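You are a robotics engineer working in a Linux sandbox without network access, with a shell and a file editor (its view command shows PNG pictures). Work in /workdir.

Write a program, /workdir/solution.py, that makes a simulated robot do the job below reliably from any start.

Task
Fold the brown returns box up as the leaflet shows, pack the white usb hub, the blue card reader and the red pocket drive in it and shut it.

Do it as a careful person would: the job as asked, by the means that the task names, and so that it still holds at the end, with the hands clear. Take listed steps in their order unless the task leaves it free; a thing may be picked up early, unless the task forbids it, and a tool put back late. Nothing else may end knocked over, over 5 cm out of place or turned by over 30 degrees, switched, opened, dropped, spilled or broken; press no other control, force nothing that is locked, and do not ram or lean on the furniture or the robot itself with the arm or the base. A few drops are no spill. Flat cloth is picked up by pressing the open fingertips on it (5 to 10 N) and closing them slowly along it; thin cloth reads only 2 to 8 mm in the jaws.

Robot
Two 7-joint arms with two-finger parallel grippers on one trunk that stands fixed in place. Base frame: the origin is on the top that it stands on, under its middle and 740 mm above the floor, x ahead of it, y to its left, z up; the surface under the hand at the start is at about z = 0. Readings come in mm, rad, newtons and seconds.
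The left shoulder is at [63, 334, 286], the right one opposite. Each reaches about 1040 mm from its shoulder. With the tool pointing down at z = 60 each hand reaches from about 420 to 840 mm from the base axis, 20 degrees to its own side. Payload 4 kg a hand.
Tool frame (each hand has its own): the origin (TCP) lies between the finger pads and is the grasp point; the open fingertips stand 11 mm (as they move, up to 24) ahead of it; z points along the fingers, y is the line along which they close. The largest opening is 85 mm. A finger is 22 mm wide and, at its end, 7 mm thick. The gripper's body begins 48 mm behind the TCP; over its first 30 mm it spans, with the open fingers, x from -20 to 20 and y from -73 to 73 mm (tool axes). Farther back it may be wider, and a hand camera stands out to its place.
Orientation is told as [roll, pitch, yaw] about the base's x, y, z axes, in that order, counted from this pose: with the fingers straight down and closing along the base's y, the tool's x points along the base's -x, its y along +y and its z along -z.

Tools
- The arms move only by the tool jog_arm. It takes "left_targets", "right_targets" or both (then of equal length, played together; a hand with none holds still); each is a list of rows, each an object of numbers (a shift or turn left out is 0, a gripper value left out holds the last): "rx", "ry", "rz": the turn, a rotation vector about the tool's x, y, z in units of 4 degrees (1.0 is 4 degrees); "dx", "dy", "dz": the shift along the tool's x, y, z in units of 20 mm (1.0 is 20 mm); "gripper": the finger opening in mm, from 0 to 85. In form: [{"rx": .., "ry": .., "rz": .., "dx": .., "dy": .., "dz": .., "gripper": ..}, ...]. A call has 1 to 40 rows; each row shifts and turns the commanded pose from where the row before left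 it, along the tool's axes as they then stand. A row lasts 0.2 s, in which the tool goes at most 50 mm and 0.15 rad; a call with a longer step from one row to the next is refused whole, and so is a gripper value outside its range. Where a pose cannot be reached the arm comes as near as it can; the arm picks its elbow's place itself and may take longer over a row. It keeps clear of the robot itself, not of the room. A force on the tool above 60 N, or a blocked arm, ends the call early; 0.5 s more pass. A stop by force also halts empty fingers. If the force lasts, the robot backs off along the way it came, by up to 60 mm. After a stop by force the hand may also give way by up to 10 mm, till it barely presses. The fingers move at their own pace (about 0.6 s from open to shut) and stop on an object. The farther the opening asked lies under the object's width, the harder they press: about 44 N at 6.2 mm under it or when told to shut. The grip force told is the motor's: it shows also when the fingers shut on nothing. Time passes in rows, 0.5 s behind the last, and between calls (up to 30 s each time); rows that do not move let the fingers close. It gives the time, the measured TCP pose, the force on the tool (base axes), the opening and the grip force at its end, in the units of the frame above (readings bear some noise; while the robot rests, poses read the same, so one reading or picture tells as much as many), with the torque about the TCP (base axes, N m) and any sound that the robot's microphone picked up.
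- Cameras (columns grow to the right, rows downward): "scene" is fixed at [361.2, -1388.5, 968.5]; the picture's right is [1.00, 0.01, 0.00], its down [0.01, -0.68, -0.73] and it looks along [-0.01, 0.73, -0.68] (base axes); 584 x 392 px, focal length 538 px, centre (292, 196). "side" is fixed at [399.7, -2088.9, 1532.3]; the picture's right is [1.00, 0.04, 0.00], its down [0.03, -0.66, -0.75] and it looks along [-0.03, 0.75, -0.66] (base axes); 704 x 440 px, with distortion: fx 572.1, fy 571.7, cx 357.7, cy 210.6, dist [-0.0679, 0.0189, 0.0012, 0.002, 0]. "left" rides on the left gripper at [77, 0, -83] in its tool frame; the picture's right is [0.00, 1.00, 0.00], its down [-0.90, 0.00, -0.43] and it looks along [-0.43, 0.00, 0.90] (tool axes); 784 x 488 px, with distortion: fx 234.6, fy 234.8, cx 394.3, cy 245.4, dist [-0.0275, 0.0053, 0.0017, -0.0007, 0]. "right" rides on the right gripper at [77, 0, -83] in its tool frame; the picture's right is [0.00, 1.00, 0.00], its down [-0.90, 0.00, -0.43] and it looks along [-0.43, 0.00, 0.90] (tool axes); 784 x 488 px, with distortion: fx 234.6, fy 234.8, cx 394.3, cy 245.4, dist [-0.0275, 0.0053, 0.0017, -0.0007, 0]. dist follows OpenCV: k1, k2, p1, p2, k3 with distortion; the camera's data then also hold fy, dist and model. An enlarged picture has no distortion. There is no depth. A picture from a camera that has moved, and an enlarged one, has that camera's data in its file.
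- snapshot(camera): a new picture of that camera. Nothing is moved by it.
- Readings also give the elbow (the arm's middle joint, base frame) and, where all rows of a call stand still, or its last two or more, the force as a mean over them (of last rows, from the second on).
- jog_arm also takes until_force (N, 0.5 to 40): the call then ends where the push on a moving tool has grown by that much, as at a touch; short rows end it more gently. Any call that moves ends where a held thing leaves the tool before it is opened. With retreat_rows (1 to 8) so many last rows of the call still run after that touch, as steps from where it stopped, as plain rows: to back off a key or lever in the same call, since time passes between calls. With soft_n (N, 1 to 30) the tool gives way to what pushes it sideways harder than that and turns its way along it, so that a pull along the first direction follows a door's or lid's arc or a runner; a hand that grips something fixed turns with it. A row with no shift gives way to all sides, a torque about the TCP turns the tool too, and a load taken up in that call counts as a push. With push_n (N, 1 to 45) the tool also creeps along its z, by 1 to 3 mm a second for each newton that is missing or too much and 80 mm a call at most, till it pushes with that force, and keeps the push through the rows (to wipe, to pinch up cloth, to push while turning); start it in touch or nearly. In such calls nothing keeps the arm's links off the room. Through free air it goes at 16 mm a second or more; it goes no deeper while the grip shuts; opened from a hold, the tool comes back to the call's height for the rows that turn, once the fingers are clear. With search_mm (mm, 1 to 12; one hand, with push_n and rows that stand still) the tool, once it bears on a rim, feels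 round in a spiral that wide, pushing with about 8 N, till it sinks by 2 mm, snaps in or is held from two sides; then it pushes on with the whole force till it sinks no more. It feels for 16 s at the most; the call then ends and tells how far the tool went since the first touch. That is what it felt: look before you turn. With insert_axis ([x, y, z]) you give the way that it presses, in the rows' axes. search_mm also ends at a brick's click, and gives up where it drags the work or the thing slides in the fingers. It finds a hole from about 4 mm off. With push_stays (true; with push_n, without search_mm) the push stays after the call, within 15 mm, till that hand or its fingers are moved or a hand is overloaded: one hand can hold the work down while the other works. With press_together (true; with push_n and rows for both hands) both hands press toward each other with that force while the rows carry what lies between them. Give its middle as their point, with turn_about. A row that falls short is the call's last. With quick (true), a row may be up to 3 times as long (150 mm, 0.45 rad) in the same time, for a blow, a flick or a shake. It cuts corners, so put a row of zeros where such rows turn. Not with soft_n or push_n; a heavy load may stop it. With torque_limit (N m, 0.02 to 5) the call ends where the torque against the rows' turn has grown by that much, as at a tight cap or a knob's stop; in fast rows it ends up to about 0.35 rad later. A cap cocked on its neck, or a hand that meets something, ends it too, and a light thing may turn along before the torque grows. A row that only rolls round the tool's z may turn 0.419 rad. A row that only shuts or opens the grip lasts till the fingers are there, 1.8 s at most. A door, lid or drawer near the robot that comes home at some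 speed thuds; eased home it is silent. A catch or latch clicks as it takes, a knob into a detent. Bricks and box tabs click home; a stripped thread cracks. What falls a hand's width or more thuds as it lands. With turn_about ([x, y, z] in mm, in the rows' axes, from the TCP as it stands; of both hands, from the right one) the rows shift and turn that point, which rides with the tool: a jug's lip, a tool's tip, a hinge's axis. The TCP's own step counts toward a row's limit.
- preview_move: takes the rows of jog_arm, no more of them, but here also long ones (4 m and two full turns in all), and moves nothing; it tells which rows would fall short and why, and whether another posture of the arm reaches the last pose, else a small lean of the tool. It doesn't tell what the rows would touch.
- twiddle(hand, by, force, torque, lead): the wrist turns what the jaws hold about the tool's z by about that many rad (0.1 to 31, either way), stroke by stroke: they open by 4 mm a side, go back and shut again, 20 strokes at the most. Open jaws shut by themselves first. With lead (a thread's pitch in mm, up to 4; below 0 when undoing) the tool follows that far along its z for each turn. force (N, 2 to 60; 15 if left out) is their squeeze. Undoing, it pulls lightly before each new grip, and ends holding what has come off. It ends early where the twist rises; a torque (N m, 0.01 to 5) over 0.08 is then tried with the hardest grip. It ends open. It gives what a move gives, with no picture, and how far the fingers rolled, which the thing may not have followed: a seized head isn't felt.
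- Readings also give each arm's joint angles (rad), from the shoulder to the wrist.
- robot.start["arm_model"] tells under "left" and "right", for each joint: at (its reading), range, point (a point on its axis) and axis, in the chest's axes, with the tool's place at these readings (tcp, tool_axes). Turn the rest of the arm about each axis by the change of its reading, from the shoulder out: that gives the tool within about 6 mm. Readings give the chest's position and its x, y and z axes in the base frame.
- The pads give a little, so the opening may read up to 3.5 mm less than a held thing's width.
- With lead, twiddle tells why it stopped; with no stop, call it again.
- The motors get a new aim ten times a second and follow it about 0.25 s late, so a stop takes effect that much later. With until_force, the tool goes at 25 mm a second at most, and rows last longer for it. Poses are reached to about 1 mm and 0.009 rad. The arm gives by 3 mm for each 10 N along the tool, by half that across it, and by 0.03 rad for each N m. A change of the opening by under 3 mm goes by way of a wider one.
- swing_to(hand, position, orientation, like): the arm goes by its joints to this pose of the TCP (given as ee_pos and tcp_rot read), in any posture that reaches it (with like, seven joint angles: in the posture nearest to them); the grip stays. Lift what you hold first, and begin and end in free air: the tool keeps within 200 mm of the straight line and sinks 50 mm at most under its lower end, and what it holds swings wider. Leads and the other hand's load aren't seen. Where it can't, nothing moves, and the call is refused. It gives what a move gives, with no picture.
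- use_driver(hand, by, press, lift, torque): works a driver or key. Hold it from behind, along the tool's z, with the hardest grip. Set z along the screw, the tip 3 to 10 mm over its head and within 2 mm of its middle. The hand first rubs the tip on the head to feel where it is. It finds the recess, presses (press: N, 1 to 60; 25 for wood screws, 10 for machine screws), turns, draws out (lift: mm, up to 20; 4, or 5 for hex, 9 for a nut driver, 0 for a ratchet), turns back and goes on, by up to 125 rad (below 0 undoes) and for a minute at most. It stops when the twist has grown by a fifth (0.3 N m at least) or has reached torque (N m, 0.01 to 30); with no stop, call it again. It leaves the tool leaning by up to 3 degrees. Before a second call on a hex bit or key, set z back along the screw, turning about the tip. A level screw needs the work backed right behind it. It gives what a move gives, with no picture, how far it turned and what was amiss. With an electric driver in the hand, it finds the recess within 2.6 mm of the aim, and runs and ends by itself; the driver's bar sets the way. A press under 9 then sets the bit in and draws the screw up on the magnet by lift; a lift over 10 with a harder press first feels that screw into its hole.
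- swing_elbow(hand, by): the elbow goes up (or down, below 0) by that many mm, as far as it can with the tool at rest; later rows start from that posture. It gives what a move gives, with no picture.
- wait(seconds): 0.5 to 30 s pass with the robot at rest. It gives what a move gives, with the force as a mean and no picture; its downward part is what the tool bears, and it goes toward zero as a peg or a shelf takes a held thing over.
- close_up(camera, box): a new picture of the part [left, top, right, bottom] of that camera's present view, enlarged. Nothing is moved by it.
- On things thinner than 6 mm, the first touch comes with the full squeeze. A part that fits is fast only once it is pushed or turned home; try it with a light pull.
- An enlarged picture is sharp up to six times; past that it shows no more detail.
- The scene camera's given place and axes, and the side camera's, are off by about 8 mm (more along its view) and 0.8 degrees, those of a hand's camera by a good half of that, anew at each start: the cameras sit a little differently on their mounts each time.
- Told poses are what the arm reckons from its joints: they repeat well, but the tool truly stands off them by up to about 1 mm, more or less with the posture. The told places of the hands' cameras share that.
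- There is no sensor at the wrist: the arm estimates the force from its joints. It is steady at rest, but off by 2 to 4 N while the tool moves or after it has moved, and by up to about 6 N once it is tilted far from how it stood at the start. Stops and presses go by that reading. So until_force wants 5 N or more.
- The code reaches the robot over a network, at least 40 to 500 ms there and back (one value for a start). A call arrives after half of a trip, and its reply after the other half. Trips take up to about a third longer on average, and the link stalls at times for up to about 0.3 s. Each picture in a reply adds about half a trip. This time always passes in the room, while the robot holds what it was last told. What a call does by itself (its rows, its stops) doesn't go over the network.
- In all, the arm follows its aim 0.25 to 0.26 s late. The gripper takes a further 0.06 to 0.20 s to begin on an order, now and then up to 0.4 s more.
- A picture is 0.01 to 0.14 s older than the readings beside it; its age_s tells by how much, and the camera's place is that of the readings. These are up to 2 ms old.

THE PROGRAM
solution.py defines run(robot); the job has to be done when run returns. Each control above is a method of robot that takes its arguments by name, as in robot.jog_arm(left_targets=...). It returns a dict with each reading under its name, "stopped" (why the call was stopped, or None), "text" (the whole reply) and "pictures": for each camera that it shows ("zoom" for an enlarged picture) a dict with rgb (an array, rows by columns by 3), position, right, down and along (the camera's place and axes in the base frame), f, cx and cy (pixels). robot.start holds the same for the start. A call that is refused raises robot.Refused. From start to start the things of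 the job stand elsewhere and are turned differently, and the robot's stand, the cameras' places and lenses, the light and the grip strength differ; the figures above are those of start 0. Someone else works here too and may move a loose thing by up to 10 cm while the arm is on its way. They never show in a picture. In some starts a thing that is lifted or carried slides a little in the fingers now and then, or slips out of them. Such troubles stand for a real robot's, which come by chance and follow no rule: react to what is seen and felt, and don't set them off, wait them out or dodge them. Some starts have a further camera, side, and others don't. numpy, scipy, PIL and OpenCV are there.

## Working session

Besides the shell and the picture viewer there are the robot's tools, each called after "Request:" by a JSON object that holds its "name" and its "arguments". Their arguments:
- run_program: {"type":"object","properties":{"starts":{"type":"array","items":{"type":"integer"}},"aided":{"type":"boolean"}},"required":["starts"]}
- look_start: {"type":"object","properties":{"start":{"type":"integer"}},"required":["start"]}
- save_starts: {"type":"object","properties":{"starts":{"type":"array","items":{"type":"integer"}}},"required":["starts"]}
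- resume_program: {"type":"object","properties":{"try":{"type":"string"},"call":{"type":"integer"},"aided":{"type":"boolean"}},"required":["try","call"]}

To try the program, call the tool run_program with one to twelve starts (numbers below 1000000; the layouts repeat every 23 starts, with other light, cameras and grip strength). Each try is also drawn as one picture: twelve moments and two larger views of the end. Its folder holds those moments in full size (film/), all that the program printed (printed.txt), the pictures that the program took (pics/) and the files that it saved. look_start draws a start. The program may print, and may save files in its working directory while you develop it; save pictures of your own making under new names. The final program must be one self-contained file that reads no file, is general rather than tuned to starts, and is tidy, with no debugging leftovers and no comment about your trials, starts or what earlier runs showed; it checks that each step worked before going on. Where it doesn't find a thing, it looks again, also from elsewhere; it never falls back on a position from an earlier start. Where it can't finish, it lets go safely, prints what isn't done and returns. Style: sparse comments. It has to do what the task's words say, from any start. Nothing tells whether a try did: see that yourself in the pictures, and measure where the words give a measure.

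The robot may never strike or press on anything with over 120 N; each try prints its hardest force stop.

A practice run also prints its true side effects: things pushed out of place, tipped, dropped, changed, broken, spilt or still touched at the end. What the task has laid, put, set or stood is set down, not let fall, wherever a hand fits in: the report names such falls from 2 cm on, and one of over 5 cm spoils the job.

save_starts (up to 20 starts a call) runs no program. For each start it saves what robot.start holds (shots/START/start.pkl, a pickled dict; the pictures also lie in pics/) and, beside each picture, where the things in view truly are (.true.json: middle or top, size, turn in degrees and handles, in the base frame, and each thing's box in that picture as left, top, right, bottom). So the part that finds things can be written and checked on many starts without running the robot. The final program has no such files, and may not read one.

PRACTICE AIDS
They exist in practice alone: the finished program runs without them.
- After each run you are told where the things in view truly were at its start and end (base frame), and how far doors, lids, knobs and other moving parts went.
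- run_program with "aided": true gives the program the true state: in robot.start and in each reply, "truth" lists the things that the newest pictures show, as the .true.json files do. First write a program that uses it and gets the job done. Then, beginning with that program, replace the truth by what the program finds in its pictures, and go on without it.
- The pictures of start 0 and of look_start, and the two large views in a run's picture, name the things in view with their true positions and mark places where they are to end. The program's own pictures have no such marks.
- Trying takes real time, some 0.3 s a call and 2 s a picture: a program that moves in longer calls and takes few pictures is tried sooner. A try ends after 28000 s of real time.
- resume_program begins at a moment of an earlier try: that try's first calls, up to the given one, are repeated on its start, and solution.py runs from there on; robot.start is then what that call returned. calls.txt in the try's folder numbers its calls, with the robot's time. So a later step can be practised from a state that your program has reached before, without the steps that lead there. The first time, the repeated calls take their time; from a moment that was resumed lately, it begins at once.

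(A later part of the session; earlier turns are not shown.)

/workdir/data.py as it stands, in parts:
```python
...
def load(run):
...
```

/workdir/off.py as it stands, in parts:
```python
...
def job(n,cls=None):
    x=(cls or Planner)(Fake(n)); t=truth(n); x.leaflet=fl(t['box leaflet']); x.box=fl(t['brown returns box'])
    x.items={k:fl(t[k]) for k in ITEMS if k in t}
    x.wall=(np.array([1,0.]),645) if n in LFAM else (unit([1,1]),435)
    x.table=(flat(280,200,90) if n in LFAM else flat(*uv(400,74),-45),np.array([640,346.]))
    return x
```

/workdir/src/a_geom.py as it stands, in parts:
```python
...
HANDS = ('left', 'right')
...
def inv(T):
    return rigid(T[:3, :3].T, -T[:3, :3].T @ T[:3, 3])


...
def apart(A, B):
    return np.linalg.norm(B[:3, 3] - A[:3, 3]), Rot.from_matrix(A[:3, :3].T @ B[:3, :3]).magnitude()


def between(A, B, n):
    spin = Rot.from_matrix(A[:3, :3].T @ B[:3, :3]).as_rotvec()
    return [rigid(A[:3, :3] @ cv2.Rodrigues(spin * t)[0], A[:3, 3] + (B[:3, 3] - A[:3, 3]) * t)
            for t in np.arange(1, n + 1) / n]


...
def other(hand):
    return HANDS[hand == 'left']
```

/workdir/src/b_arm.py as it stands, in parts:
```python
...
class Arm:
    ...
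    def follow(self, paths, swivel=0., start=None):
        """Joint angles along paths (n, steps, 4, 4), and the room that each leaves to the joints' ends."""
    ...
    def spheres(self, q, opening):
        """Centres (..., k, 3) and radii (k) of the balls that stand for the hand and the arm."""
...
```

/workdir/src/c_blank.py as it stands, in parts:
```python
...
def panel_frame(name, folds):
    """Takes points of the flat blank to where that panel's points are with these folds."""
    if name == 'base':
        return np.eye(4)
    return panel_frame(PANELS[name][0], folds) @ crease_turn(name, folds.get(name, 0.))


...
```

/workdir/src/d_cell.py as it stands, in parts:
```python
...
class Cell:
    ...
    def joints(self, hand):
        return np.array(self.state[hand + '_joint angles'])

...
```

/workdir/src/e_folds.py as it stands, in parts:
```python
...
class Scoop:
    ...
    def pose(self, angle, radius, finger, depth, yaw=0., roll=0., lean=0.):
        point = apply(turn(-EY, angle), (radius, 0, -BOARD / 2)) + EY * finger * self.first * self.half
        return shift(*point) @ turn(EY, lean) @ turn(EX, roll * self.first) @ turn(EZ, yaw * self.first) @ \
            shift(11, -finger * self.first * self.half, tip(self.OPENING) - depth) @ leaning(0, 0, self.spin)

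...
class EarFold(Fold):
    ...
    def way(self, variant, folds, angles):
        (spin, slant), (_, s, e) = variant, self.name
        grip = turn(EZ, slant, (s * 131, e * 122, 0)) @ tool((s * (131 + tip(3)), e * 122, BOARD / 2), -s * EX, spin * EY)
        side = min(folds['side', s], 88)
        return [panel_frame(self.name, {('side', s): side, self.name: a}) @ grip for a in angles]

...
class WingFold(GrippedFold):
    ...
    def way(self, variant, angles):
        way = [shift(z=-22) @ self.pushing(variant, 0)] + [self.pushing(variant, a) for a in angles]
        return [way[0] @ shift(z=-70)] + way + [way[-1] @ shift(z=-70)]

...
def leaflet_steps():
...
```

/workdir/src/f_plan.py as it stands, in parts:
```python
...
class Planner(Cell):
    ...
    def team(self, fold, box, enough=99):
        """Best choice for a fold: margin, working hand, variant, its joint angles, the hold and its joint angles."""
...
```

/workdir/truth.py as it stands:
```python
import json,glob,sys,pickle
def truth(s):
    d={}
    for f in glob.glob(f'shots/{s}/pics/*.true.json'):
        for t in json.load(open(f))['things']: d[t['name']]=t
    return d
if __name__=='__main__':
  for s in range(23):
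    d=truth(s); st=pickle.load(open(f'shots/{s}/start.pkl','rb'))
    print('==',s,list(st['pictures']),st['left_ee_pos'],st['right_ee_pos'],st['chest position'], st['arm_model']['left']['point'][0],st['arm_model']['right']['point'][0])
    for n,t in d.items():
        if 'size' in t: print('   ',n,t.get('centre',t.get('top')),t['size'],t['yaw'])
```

Request:
{"name": "resume_program", "arguments": {"try": "068_start256", "call": 337, "aided": true}}

```text
start 256: the program ran to its end; ended at 1304 s after 173 calls; force stops 0; side effects: none; picture: runs/073_start256/film.png
truly, at the start (base frame, mm): brown returns box middle [249.0, -263.0, 2.0], turned 55.0 degrees; white usb hub middle [393.0, -637.0, 9.0], turned -27.0 degrees; brown returns box inside top [248.0, -262.0, 3.0], turned 55.0 degrees; blue card reader middle [408.0, -495.0, 9.0], turned 69.0 degrees; red pocket drive middle [513.0, -371.0, 8.0], turned -109.0 degrees; box leaflet middle [475.0, -56.0, 133.0], turned -51.0 degrees; brown returns box right side middle [320.0, -162.0, 2.0], turned to 0.0 degrees (shut 90.0, open 0.0); brown returns box right back ear middle [231.0, -101.0, 2.0], turned to 0.0 degrees (shut 90.0, open 0.0); brown returns box right front ear middle [408.0, -223.0, 2.0], turned to -0.0 degrees (shut 90.0, open 0.0); brown returns box right lid wing middle [137.0, -48.0, 2.0], turned to 0.0 degrees (shut 90.0, open 0.0); brown returns box inner wall middle [387.0, -359.0, 2.0], turned to -0.0 degrees (shut 90.0, open 0.0); brown returns box wall top middle [363.0, -342.0, 2.0], turned to -0.0 degrees (shut 90.0, open 0.0); brown returns box back wall middle [160.0, -201.0, 2.0], turned to -0.0 degrees (shut 90.0, open 0.0); brown returns box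 left front ear middle [268.0, -425.0, 2.0], turned to -0.0 degrees (shut 90.0, open 0.0); brown returns box front wall middle [338.0, -325.0, 2.0], turned to -0.0 degrees (shut 90.0, open 0.0); brown returns box lid middle [76.0, -143.0, 2.0], turned to 0.0 degrees (shut 90.0, open 0.0)
truly, at the end (base frame, mm): brown returns box middle [531.0, -391.0, 2.0], turned 98.0 degrees; white usb hub middle [455.0, -736.0, 9.0], turned -45.0 degrees; brown returns box inside top [530.0, -391.0, 3.0], turned 98.0 degrees; blue card reader middle [726.0, -469.0, 9.0], turned 135.0 degrees; red pocket drive middle [727.0, -327.0, 8.0], turned -135.0 degrees; brown returns box lid flap middle [305.0, -422.0, 174.0], turned to -0.1 degrees (shut 90.0, open 0.0); brown returns box right lid wing middle [366.0, -323.0, 111.0], turned to 96.2 degrees (shut 90.0, open 0.0); brown returns box lid middle [364.0, -414.0, 96.0], turned to 13.1 degrees (shut 90.0, open 0.0); brown returns box left lid wing middle [377.0, -525.0, 99.0], turned to 0.2 degrees (shut 90.0, open 0.0); brown returns box right back ear middle [443.0, -335.0, 28.0], turned to 85.5 degrees (shut 90.0, open 0.0); brown returns box right side middle [518.0, -295.0, 28.0], turned to 89.3 degrees (shut 90.0, open 0.0); brown returns box back wall middle [430.0, -405.0, 19.0], turned to 39.5 degrees (shut 90.0, open 0.0); brown returns box wall top middle [609.0, -381.0, 55.0], turned to 82.1 degrees (shut 90.0, open 0.0); brown returns box left back ear middle [461.0, -469.0, 28.0], turned to 85.5 degrees (shut 90.0, open 0.0); brown returns box inner wall middle [605.0, -381.0, 29.0], turned to 97.1 degrees (shut 90.0, open 0.0); brown returns box left side middle [544.0, -487.0, 28.0], turned to 89.3 degrees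 (shut 90.0, open 0.0)
truly, parts that move: brown returns box right side turns from 90 (shut) to 0 (open) degrees: 0 at the start, 0 to 89.4 on the way, 89.3 at the end; brown returns box right back ear turns from 90 (shut) to 0 (open) degrees: 0 at the start, 0 to 90 on the way, 85.5 at the end; brown returns box right front ear turns from 90 (shut) to 0 (open) degrees: -0 at the start, -0 to 89.6 on the way, 89.6 at the end; brown returns box right lid wing turns from 90 (shut) to 0 (open) degrees: 0 at the start, 0 to 160.9 on the way, 96.2 at the end; brown returns box inner wall turns from 90 (shut) to 0 (open) degrees: -0 at the start, -0 to 99.3 on the way, 97.1 at the end; brown returns box wall top turns from 90 (shut) to 0 (open) degrees: -0 at the start, -0 to 82.2 on the way, 82.1 at the end; brown returns box back wall turns from 90 (shut) to 0 (open) degrees: -0 at the start, -0.3 to 90.5 on the way, 39.5 at the end; brown returns box left front ear turns from 90 (shut) to 0 (open) degrees: -0 at the start, -0 to 89.8 on the way, 89.6 at the end
le: the left hand was stopped: out of reach
#120 t1186 r522   look err[-2.8 0.7 0.5] (191, 0) ear-- 81/90 | true (531 -391 98.0) 
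#120 t1186 r522 == step 11 wing- place (531 -391 97.6)
#120 t1186 r522 team 17.4 right 5 [ 34.8 204.  178.6] [-3.4 -4.8 -8.1]
#125 t1199 r534   glance l err[0.3 1.3 0.3] held err[-2.8 0.7 0.5] (173, 1)
#126 t1199 r536   glance r err[-0.2 1.4 0.4] held err[-2.8 0.7 0.5] (120, 0)
#127 t1202 r539   !  left hand out of reach, approached as far as the arm can: row 7 (row 7: the arm would meet the other arm; short by 18.0 mm and 0.0 rad)
Trouble: the left hand was stopped: out of reach
#133 t1216 r556   look err[-2.9 0.4 0.5] (193, 0) ear-- 81/90 | true (531 -391 98.0) 
#133 t1216 r556 == step 11 wing- place (531 -391 97.6)
#133 t1216 r556 team 17.4 right 5 [ 34.8 204.  178.6] [-3.4 -4.8 -8.1]
#138 t1228 r568   glance l err[0.7 1.5 0.3] held err[-2.9 0.4 0.5] (183, 7)
#139 t1228 r571   glance r err[0.6 1.6 0.5] held err[-2.9 0.4 0.5] (124, 0)
#140 t1231 r573   !  left hand out of reach, approached as far as the arm can: row 7 (row 7: the arm would meet the other arm; short by 15.0 mm and 0.0 rad)
Trouble: the left hand was stopped: out of reach
#146 t1244 r592   look err[-2.8 0.7 0.5] (186, 0) ear-- 81/90 | true (531 -391 98.0) 
#146 t1244 r592 == step 11 wing- place (531 -391 97.6)
#146 t1244 r592 team 17.4 right 5 [ 34.8 204.  178.6] [-3.4 -4.8 -8.1]
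#151 t1256 r605   glance l err[-0.1 1.2 0.4] held err[-2.8 0.7 0.5] (180, 3)
#152 t1256 r607   glance r err[0.4 1.6 0.4] held err[-2.8 0.7 0.5] (115, 0)
#153 t1259 r610   !  left hand out of reach, approached as far as the arm can: row 7 (row 7: the arm would meet the other arm; short by 15.0 mm and 0.0 rad)
Trouble: the left hand was stopped: out of reach
#159 t1272 r627   look err[-2.8 0.4 0.4] (190, 0) ear-- 81/90 | true (531 -391 98.0) 
#159 t1272 r627 == step 11 wing- place (531 -391 97.6)
#159 t1272 r627 team 17.4 right 5 [ 34.8 204.  178.6] [-3.4 -4.8 -8.1]
#164 t1284 r641   glance l err[0.3 1.2 0.3] held err[-2.8 0.4 0.4] (178, 3)
#165 t1284 r643   glance r err[0.4 1.4 0.4] held err[-2.8 0.4 0.4] (121, 0)
#166 t1288 r647   !  left hand out of reach, approached as far as the arm can: row 7 (row 7: the arm would meet the other arm; short by 15.0 mm and 0.0 rad)
Trouble: the left hand was stopped: out of reach
#173 t1304 r674   look err[-2.8 0.5 0.4] (191, 0) ear-- 81/90 | true (531 -391 98.0) 
#173 t1304 r674 FAILED the ('wing', -1) is not folded
#173 t1304 r674 memory 219 cpu 90
```

```bash
cd /workdir && ./lg 073_start256 0 125; sed -n 140,264p src/d_cell.py
```

```text
#0 plan (0, '(458 -470 45.1)') (1, '(531 -391 97.6)') (3, '(381 -401 157.6)')
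#0 == step 9 back place (458 -470 45.1)
#0 slide right 3 3 29.2
#3 glance r err[-1.3 -2.3 0.8] held err[-1.5 0.2 0.8] (113, 2)
#6 clasp r tip [ 0.5 -78.2 21.8] F [1.5 1.3 3.2] op 9.6 true (449 -462 54.0) side+=89 ear++=85 ear+-=90 inner=99 rim=81 ear--=90 front=90 side-=90 ear-+=84
#12 look err[-1.1 -0.1 0.9] (210, 0) ear-- 83/90 | true (457 -471 45.0) 
#12 team 17.8 left 5 [ 6. -78.2 41.1] [ 4.2 0. -9.1]
#17 glance r err[-3.2 -0.1 0.8] held err[-1.1 -0.1 0.9] (89, 1)
#18 glance l err[1.9 -1.2 0.5] held err[-1.1 -0.1 0.9] (59, 0)
#21 clasp r tip [ 15.8 -77.8 18.9] F [1.3 2.4 1.9] op 9.6 true (456 -471 45.0) 
#22 glance l err[1.8 -0.9 0.7] held err[-0.1 -0.1 0.9] (62, 0)
#28 edge 9.1 5.1 l tip [ 40.2 340.9 -0.2] F [0.7 9.5 9.3] op 40.0 true (458 -473 45.0) 
#31 scooped l tip [ 39.7 327.9 40.2] F [ 0.5 0.6 -0.8] op 40.0 true (456 -471 45.0) lid=7
#33 less l tip [ 39.3 297.2 107.7] F [ 0.2 0.9 -0.9] op 40.0 true (456 -471 46.0) lid=14 flap=3
#35 half l tip [ 39.7 213.8 172.3] F [ 0.4 -0.1 -0.5] op 40.0 true (456 -470 46.0) ear-+=86
#37 more l tip [ 39.6 108.5 211.7] F [ 2. 0.7 -1.1] op 40.0 true (456 -471 46.0) ear++=89 back=76 lid=12
#39 up l tip [ 38.9 6.7 190.7] F [0.2 0.8 0.2] op 40.0 true (456 -471 46.0) back=90 lid=30
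#46 look err[-1.4 0.0 0.3] (184, 0) back 46/43 lid 9/13 flap 2/2 ear-- 82/90 | true (456 -471 46.0) ear++=86 inner=98 back=43 lid=13
#46 == step 10 wing+ place (531 -391 97.6)
#46 slide right 8 8 29.3
#49 glance r err[-3.9 0.4 0.3] held err[-1.4 0.0 0.3] (73, 0)
#52 clasp r tip [ -0.1 -78. 21.8] F [2. 1.8 2.1] op 9.6 true (455 -471 46.0) flap=1
#58 look err[-2.6 0.1 1.2] (185, 0) ear-- 81/90 | true (531 -391 97.0) back=41
#58 team 17.4 left 5 [ -4.8 204. 178.6] [ 3.4 -4.8 -8.1]
#63 glance r err[-3.1 1.4 0.9] held err[-2.6 0.1 1.2] (167, 4)
#64 glance l err[-0.7 3.9 1.6] held err[-2.6 0.1 1.2] (99, 0)
#67 clasp r tip [ 3.9 206.8 149.2] F [1.4 0.1 3.4] op 2.9 true (532 -391 98.0) 
#68 glance l err[-1.6 3.9 0.6] held err[-3.6 0.1 0.2] (96, 0)
#70 angle -32.5 0 l tip [130.5 216.2 103.9] F [ 0.1 0.9 -0.4] op 0.0 true (531 -391 98.0) 
#72 angle 18.7 35.0 l tip [130.3 185.7 128.5] F [ 1.8 3.9 -4.2] op 0.0 true (535 -396 96.0) wing+=14 lid=11
#74 angle 60.9 70.0 l tip [115.9 167.9 140.8] F [ 4.2 2.9 -1.1] op 0.0 true (534 -401 96.0) wing+=57
#76 angle 100.6 105.0 l tip [ 94.1 162. 144.4] F [3.3 0.3 0. ] op 0.0 true (533 -400 96.0) wing+=99
#78 angle 132.2 140.0 l tip [ 77.5 165.8 141.4] F [ 4.2 -0.9 1.9] op 0.0 true (532 -398 97.0) wing+=130
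#79 drift 4.4 mm 0.2 deg over 8 mm 7 deg perform [ 1.3 1. 0.5 0.8 2.6 -1.2 0.2]
#80 angle 147.1 154.0 l tip [ 72.8 171.1 138.1] F [ 1.6 -2. 2.3] op 0.0 true (532 -395 98.0) wing+=145 lid=13
#82 angle 160.7 166.9 l tip [ 70.8 175.9 135.4] F [ 1.4 -3.8 3. ] op 0.0 true (531 -392 98.0) wing+=158 back=39
#84 waited l tip [ 70.1 177.4 134.4] F [ 0.3 -3.7 0.8] op 0.0 true (531 -391 98.0) wing+=161
#91 look err[-3.6 0.2 0.4] (183, 0) flap 3/-0 ear-- 81/90 wing+ 97/96 | true (531 -391 98.0) wing+=96
#91 == step 11 wing- place (531 -391 97.6)
#91 team 17.4 right 5 [ 34.8 204. 178.6] [-3.4 -4.8 -8.1]
#97 glance l err[-0.3 1.5 0.3] held err[-3.6 0.2 0.4] (189, 0)
#98 glance r err[1.1 1.7 0.4] held err[-3.6 0.2 0.4] (123, 0)
#99 ! left hand out of reach, approached as far as the arm can: row 7 (row 7: the arm would meet the other arm; short by 15.0 mm and 0.0 rad)
Trouble: the left hand was stopped: out of reach
#107 look err[-2.6 0.2 0.4] (189, 0) ear-- 81/90 | true (531 -391 98.0) 
#107 == step 11 wing- place (531 -391 97.6)
#107 team 17.4 right 5 [ 34.8 204. 178.6] [-3.4 -4.8 -8.1]
#112 glance l err[0.1 1.1 0.4] held err[-2.6 0.2 0.4] (170, 4)
#113 glance r err[0.7 1.9 0.4] held err[-2.6 0.2 0.4] (124, 0)
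#114 ! left hand out of reach, approached as far as the arm can: row 7 (row 7: the arm would meet the other arm; short by 18.0 mm and 0.0 rad)
Trouble: the left hand was stopped: out of reach
#120 look err[-2.8 0.7 0.5] (191, 0) ear-- 81/90 | true (531 -391 98.0) 
#120 == step 11 wing- place (531 -391 97.6)
#120 team 17.4 right 5 [ 34.8 204. 178.6] [-3.4 -4.8 -8.1]
#125 glance l err[0.3 1.3 0.3] held err[-2.8 0.7 0.5] (173, 1)

    def mutual(self, hand, Q, opening):
        return sphere_gap(*self.arms[hand].spheres(Q, opening), *self.balls(other(hand)))

    def free_space(self, hand, Q):
        """Least gap between the arm at the joint angles Q and everything else."""
        C, r = self.arms[hand].spheres(Q, self.opening(hand))
        gaps = [self.room_gap(hand, C, r), self.mutual(hand, Q, self.opening(hand)) - 8, (C[..., :16, 2] - r[:16]).min(-1) - 25]
        if self.box is not None:
            gaps.append(panel_gap(C[..., :16, :], r[:16], PANELS, self.box, self.folds, fingers=True))
        return np.min(gaps, 0)

    def rate(self, hand, ways, opening, panels=(), swivels=(0, -.6, .6)):
        """Joint angles and margin in mm for each way, once for each place of the elbow."""
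        paths = np.concatenate([ways] * len(swivels))
        Q, room = self.arms[hand].follow(paths, np.repeat(swivels, len(ways)))
        margin = np.minimum(room * 150, 35)
        good = margin > 0
        if good.any():
            C, r = self.arms[hand].spheres(Q[good], opening)
            gap = np.minimum(self.room_gap(hand, C, r), panel_gap(C[..., :16, :], r[:16], panels, self.box, self.folds))
            margin[good] = np.minimum(margin[good], gap.min(1))
        margin -= np.repeat(np.abs(swivels), len(ways)) * 3
        for q in (q for whose, q in self.shunned if whose == hand):
            margin = np.where(np.abs(Q[:, 0] - q)[:, :6].max(1) < .4, np.minimum(margin, 3.5), margin)
        return Q, margin

    def can_swing(self, hand, a, b):
        """Whether the way by the joints from a to b is free, or at least nowhere tighter than at its ends."""
        length = np.abs(b - a)[:6].max() + np.abs(b - a)[6] / 4
        t = np.linspace(0, 1, 4 + int(length / .07))
        Q = a + (b - a) * t[:, None]
        tcp = self.arms[hand].forward(Q)[0][:, 7]
        if tcp[:, 2].min() < min(tcp[0, 2], tcp[-1, 2]) - 35 or segment_distance(tcp, tcp[0], tcp[-1] + 1e-3).max() > 150:
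            return False
        gap = self.free_space(hand, Q)
        needed = np.minimum(SAFE, np.minimum(gap[0] + 40 * length * t, gap[-1] + 40 * length * (1 - t)))
        return bool((gap > needed - 3).all())

    def route(self, hand, a, b):
        """Postures between a and b, from two trees that grow toward each other; None if none are found."""
        if self.can_swing(hand, a, b):
            return []
        arm, rng = self.arms[hand], np.random.default_rng(1)
        trees, needed = [[[a]], [[b]]], np.clip(self.free_space(hand, np.array([a, b])).min() - 12, 15, SAFE + 10)
        for i in range(900):
            mine, theirs = trees[i % 2], trees[1 - i % 2]
            branch = mine[rng.integers(len(mine)) * (rng.random() < .7)]
            q = branch[-1] + ((b, a)[i % 2] - branch[-1]) * rng.uniform(0, .7, 7) * rng.integers(2)
            q = q + rng.normal(0, rng.uniform(0, .1 + i / 2500), 7)
            aside = shift(*rng.normal(0, 25 + i / 10, 2), 200 * rng.random() ** 1.5)
            Q, room = arm.follow((aside @ arm.pose(q))[None, None], start=q)
            q = Q[0, 0]
            if room[0] < .08 or self.free_space(hand, Q[0])[0] < needed or not self.can_swing(hand, branch[-1], q):
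                continue
            mine.append(branch + [q])
            for rest in sorted(theirs, key=lambda r: np.abs(r[-1] - q).max() + len(r) / 3)[:3]:
                if self.can_swing(hand, q, rest[-1]):
                    way = (mine[-1] + rest[::-1])[::-1 if i % 2 else 1]
                    for k in range(len(way) - 2, 0, -1):
                        if self.can_swing(hand, way[k - 1], way[k + 1]):
                            del way[k]
                    return way[1:-1]

    def travel(self, hand, T, q, alone=False):
        """Goes to the pose T in the posture q by a free way, for which the other arm may have to draw back."""
        vias = self.route(hand, self.joints(hand), q)
        if vias is None and not alone:
            self.make_way(other(hand), np.linspace(self.joints(hand), q, 8), 150, alone=True)
            vias = self.route(hand, self.joints(hand), q)
        if vias is None or self.mutual(hand, q, self.opening(hand)) < 5:
            self.shunned.append((hand, q))
            raise Failed('no free way for the %s hand' % hand)
        for via in vias:
            self.swing(hand, self.arms[hand].pose(via), via)
        self.swing(hand, T, q)

    def make_way(self, hand, postures, wanted=50, points=NOWHERE, alone=False):
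        """Takes the hand to a near place that is clear of these postures of the other arm, and of these points."""
        arm, now = self.arms[hand], self.joints(hand)
        D, s = self.arms[other(hand)].spheres(np.array(postures), 85)

        def clearance(q):
            C, r = arm.spheres(q, 85)
            return np.min([(cKDTree(points).query(C)[0] - r).min(-1), *(sphere_gap(C, r, balls, s) for balls in D)], 0)

        if clearance(now) > wanted * .6:
            return
        Q = np.array([(now[0] + swing, lean, 0, bend, 0, min(np.pi - lean - bend, 1.8), now[6])
                      for swing in np.arange(-3, 3.1, .25) for lean in (-.4, -.1, .2, .5) for bend in (1, 1.35, 1.7, 2.05)])
        gap = np.minimum(clearance(Q), wanted)
        safe = np.minimum(self.free_space(hand, Q), 200 * np.minimum(Q - arm.low, arm.high - Q)[:, 0])
        merit = np.where(safe > 15, gap + np.minimum(safe, 60) - 12 * np.abs(Q - now).max(1), -1e3)
        order = np.argsort(-merit)
        if merit.max() < -999:
            raise Failed('the %s hand cannot make way' % hand)
        best = next((i for i in order[merit[order] > merit.max() - (60 if alone else 20)][:60]
                     if self.can_swing(hand, now, Q[i])), order[0])
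        self.travel(hand, arm.pose(Q[best]), Q[best], alone)

    def travel_both(self, goals):
        first = max(HANDS, key=lambda h: self.mutual(h, goals[h][1], self.opening(h)))
        self.make_way(other(first), [goals[first][1]], 30)
        self.travel(first, *goals[first])
        self.travel(other(first), *goals[other(first)])
        if apart(self.aim[first], goals[first][0])[0] > 1:
            self.travel(first, *goals[first], alone=True)

    def choose(self, ways, opening, panels=(), costs=0., hands=HANDS):
        """The best of the ways for one hand: its merit, the hand, the way's number and the joint angles along it."""
        best = None
        for hand in hands:
            Q, margin = self.rate(hand, ways, opening, panels)
            merit = margin - 2 * np.abs(Q[:, 0] - self.joints(hand)).max(1) - np.resize(costs, len(Q))
            merit -= np.clip(30 - self.mutual(hand, Q[:, 0], opening), 0, 60) / 5
            i = np.argmax(np.where(margin > 3, merit, -np.inf))
            if margin[i] > 3 and (best is None or merit[i] > best[0]):
                best = merit[i], hand, i % len(ways), Q[i]
        return best

    def begin(self, hand, T, Q, opening, points=NOWHERE):
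        """Clears the way Q of the other arm and goes to its first pose T."""
        self.make_way(other(hand), Q, points=points)
        self.grip(hand, opening)
        self.travel(hand, T, Q[0])
```

```bash
cd /workdir && ls runs/073_start256 runs/073_start256/* | head -60 | tr '\n' ' '; sed -n 95,102p runs/073_start256/calls.txt | cut -c1-400; cat off.py; grep -l "meet the other arm" runs/*/printed.txt
```

```text
runs/073_start256/calls.txt runs/073_start256/film.png runs/073_start256/printed.txt runs/073_start256/shots.pkl runs/073_start256/solution.py runs/073_start256/state_0.pkl runs/073_start256/state_107.pkl runs/073_start256/state_120.pkl runs/073_start256/state_133.pkl runs/073_start256/state_146.pkl runs/073_start256/state_159.pkl runs/073_start256/state_46.pkl runs/073_start256/state_91.pkl  runs/073_start256: calls.txt film film.png pics printed.txt shots.pkl solution.py state_0.pkl state_107.pkl state_120.pkl state_133.pkl state_146.pkl state_159.pkl state_46.pkl state_91.pkl  runs/073_start256/film: 00_900s.png 01_964s.png 02_980s.png 03_988s.png 04_998s.png 05_1067s.png 06_1072s.png 07_1077s.png 08_1081s.png 09_1094s.png 10_1216s.png 11_1304s.png  runs/073_start256/pics: 382_right.json 382_right.png 385_right.json 385_right.png 388_scene.json 388_scene.png 394_right.json 394_right.png 399_right.json 399_right.png 400_left.json 400_left.png 403_scene.json 403_scene.png 95 259.4 s swing_to
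96 259.5 s snapshot
97 268.4 s swing_to
98 268.5 s snapshot
99 276.1 s swing_to
100 276.3 s snapshot
101 279.8 s swing_to
102 279.9 s snapshot
import glob,pickle,time,sys
exec(''.join(open(f).read() for f in sorted(glob.glob('/workdir/src/*.py'))))
np.set_printoptions(precision=1,suppress=True,linewidth=200)
from truth import truth
class Fake:
    def __init__(s,n): s.start=pickle.load(open(f'/workdir/shots/{n}/start.pkl','rb'))
LFAM=(1,4,5,8,9,10,14,16,21)
def uv(u,v): return (u+v)/2**.5,(v-u)/2**.5
def fl(t): return flat(*t['centre'][:2],t['yaw'])
def xyy(T): return (round(T[0,3]),round(T[1,3]),round(yaw_of(T)))
def job(n,cls=None):
    x=(cls or Planner)(Fake(n)); t=truth(n); x.leaflet=fl(t['box leaflet']); x.box=fl(t['brown returns box'])
    x.items={k:fl(t[k]) for k in ITEMS if k in t}
    x.wall=(np.array([1,0.]),645) if n in LFAM else (unit([1,1]),435)
    x.table=(flat(280,200,90) if n in LFAM else flat(*uv(400,74),-45),np.array([640,346.]))
    return x
runs/008_start22/printed.txt
runs/060_start1/printed.txt
runs/062_start231/printed.txt
runs/062_start240/printed.txt
runs/067_start251/printed.txt
runs/073_start256/printed.txt
```

```bash
cd /workdir && grep -h -B3 "meet the other arm" runs/060_start1/printed.txt runs/062_start231/printed.txt runs/062_start240/printed.txt runs/067_start251/printed.txt | cut -c1-220 | head -40; cat > /tmp/q.py <<'EOF'
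from off import *
model,shots=pickle.load(open('runs/073_start256/shots.pkl','rb'))
x=job(3); x.arms={h:Arm(model[h],x.robot.start['chest position']) for h in HANDS}
s=[s for s in shots if s['n']==98][0]; x.state.update(s['state']); x.box=s['box']; x.folds=s['folds']
S=leaflet_steps(); f=S[11]
m,hand,i,Q,hold,H=x.team(f,x.box); print(m,hand,i,f.variants[i])
ho=other(hand); lid=x.box@panel_frame('lid',x.folds); way=lid@inv(x.box@panel_frame('lid',f.folds))@x.box@hold
qa=x.joints(hand); print(qa,Q[0]); print(x.joints(ho),H)
path=np.array([x.pose(ho)]+between(x.pose(ho),way[0],2)+between(way[0],way[1],6))
q,room=x.arms[ho].follow(path[None],start=x.joints(ho))
A,r=x.arms[hand].spheres(qa,0)
for T,qq in zip(path,q[0]):
    B,s_=x.arms[ho].spheres(qq,55); D=np.linalg.norm(A[:,None]-B,axis=-1)-r[:,None]-s_; a,b=np.unravel_index(D.argmin(),D.shape)
    print(round(apart(T,way[1])[0]),round(D.min(),1),a,b,A[a],B[b])
EOF
PYTHONPATH=. python3 /tmp/q.py
```

```text
#17 t53 r50   !  right hand out of reach, approached as far as the arm can: row 13 (row 13: the arm would meet the other arm; short by 7.0 mm and 0.105 rad)
--
#212 t670 r1952   glance l err[3.5 -1.3 -0.2] held err[0.5 -1.5 -0.2] (np.int64(90), np.int64(0))
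#217 t679 r1967   glance l err[3.4 -1.5 -0.2] held err[0.5 -1.5 -0.2] (np.int64(75), np.int64(0))
#219 t684 r1976     clasp l tip [-106.  -121.2   35.5] F [3.9 3.2 0.9] op 2.7 
#220 t692 r1998   !  left hand out of reach, approached as far as the arm can: row 21 (row 21: the arm would meet the other arm; short by 3.0 mm and 0.07 rad)
--
#231 t719 r2036   glance r err[1.1 2.8 -0.1] held err[0.4 -1.4 -0.2] (np.int64(80), np.int64(1))
#232 t719 r2039   glance l err[2.7 -1.6 -0.0] held err[0.4 -1.4 -0.2] (np.int64(106), np.int64(0))
#237 t728 r2053   glance l err[2.8 -1.9 -0.0] held err[0.4 -1.4 -0.2] (np.int64(90), np.int64(0))
#238 t735 r2066   !  left hand out of reach, approached as far as the arm can: row 16 (row 16: the arm would meet the other arm; short by 13.0 mm and 0.0 rad)
--
#6 t4 r17 calibrate: box err[0.1 2.8 -0.2] wall (array([ 1., -0.]), np.float64(609.4777663310563)) leaflet err[1.3 0.6 0.5]
#16 t42 r61   !  right hand out of reach, approached as far as the arm can: row 16 (row 16: the arm would meet the other arm; short by 5.0 mm and 0.035 rad)
--
#48 t147 r832     clasp l tip [ 122.5 -331.6    2.1] F [0.7 0.9 1.2] op 32.0 
#52 t154 r842   glance l err[0.1 0.5 0.0] held err[0.1 0.5 0.0] (0, 0)
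#54 t158 r846     down 0 stopped in row 9 (left hand): the force  l tip [ 167.3 -500.     2.1] F [ 1.5  0.2 -0.4] op 32.0 
#56 t161 r849   !  left hand out of reach, approached as far as the arm can: row 3 (row 3: the arm would meet the other arm; short by 25.0 mm and 0.0 rad)
Trouble: the left hand was stopped: out of reach
#57 t162 r850   !  left hand out of reach, approached as far as the arm can: row 1 (row 1: the arm would meet the other arm; short by 11.0 mm and 0.0 rad)Traceback (most recent call last):
  File "/tmp/q.py", line 1, in <module>
    from off import *
  File "/workdir/off.py", line 2, in <module>
    exec(''.join(open(f).read() for f in sorted(glob.glob('/workdir/src/*.py'))))
    ~~~~^^^^^^^^^^^^^^^^^^^^^^^^^^^^^^^^^^^^^^^^^^^^^^^^^^^^^^^^^^^^^^^^^^^^^^^^^
  File "<string>", line 11, in <module>
ModuleNotFoundError: No module named 'cv2'
```

```bash
cd /workdir && echo $PYTHONPATH; PYTHONPATH=.:$PYTHONPATH python3 /tmp/q.py
```

```text
17.41735354822206 right 5 (50, -1)
[-1.8  1.  -0.9  1.6 -0.1  1.4 -1.9] [-1.8  1.  -0.9  1.6 -0.1  1.4 -1.9]
[ 1.4  0.8 -0.3  1.   0.8  1.1  2.8] [[ 1.4  0.8 -0.2  1.   0.8  1.1  2.9]
 [ 1.3  1.  -0.2  0.9  0.8  1.   2.9]]
94 67.8 16 2 [  54.8 -328.7  285.8] [ 193.  -321.9  371.7]
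91 42.7 16 2 [  54.8 -328.7  285.8] [ 172.3 -325.1  357.4]
90 16.9 16 3 [  54.8 -328.7  285.8] [ 123.8 -316.9  375.7]
75 14.5 16 3 [  54.8 -328.7  285.8] [ 133.2 -320.6  364.6]
60 14.1 16 3 [  54.8 -328.7  285.8] [ 142.6 -324.3  353.6]
45 15.6 16 3 [  54.8 -328.7  285.8] [ 152.  -328.1  342.5]
30 14.5 16 4 [  54.8 -328.7  285.8] [ 133.2 -320.5  364.6]
15 14.0 16 4 [  54.8 -328.7  285.8] [ 142.6 -324.3  353.6]
0 15.6 16 4 [  54.8 -328.7  285.8] [ 152.  -328.1  342.5]
```

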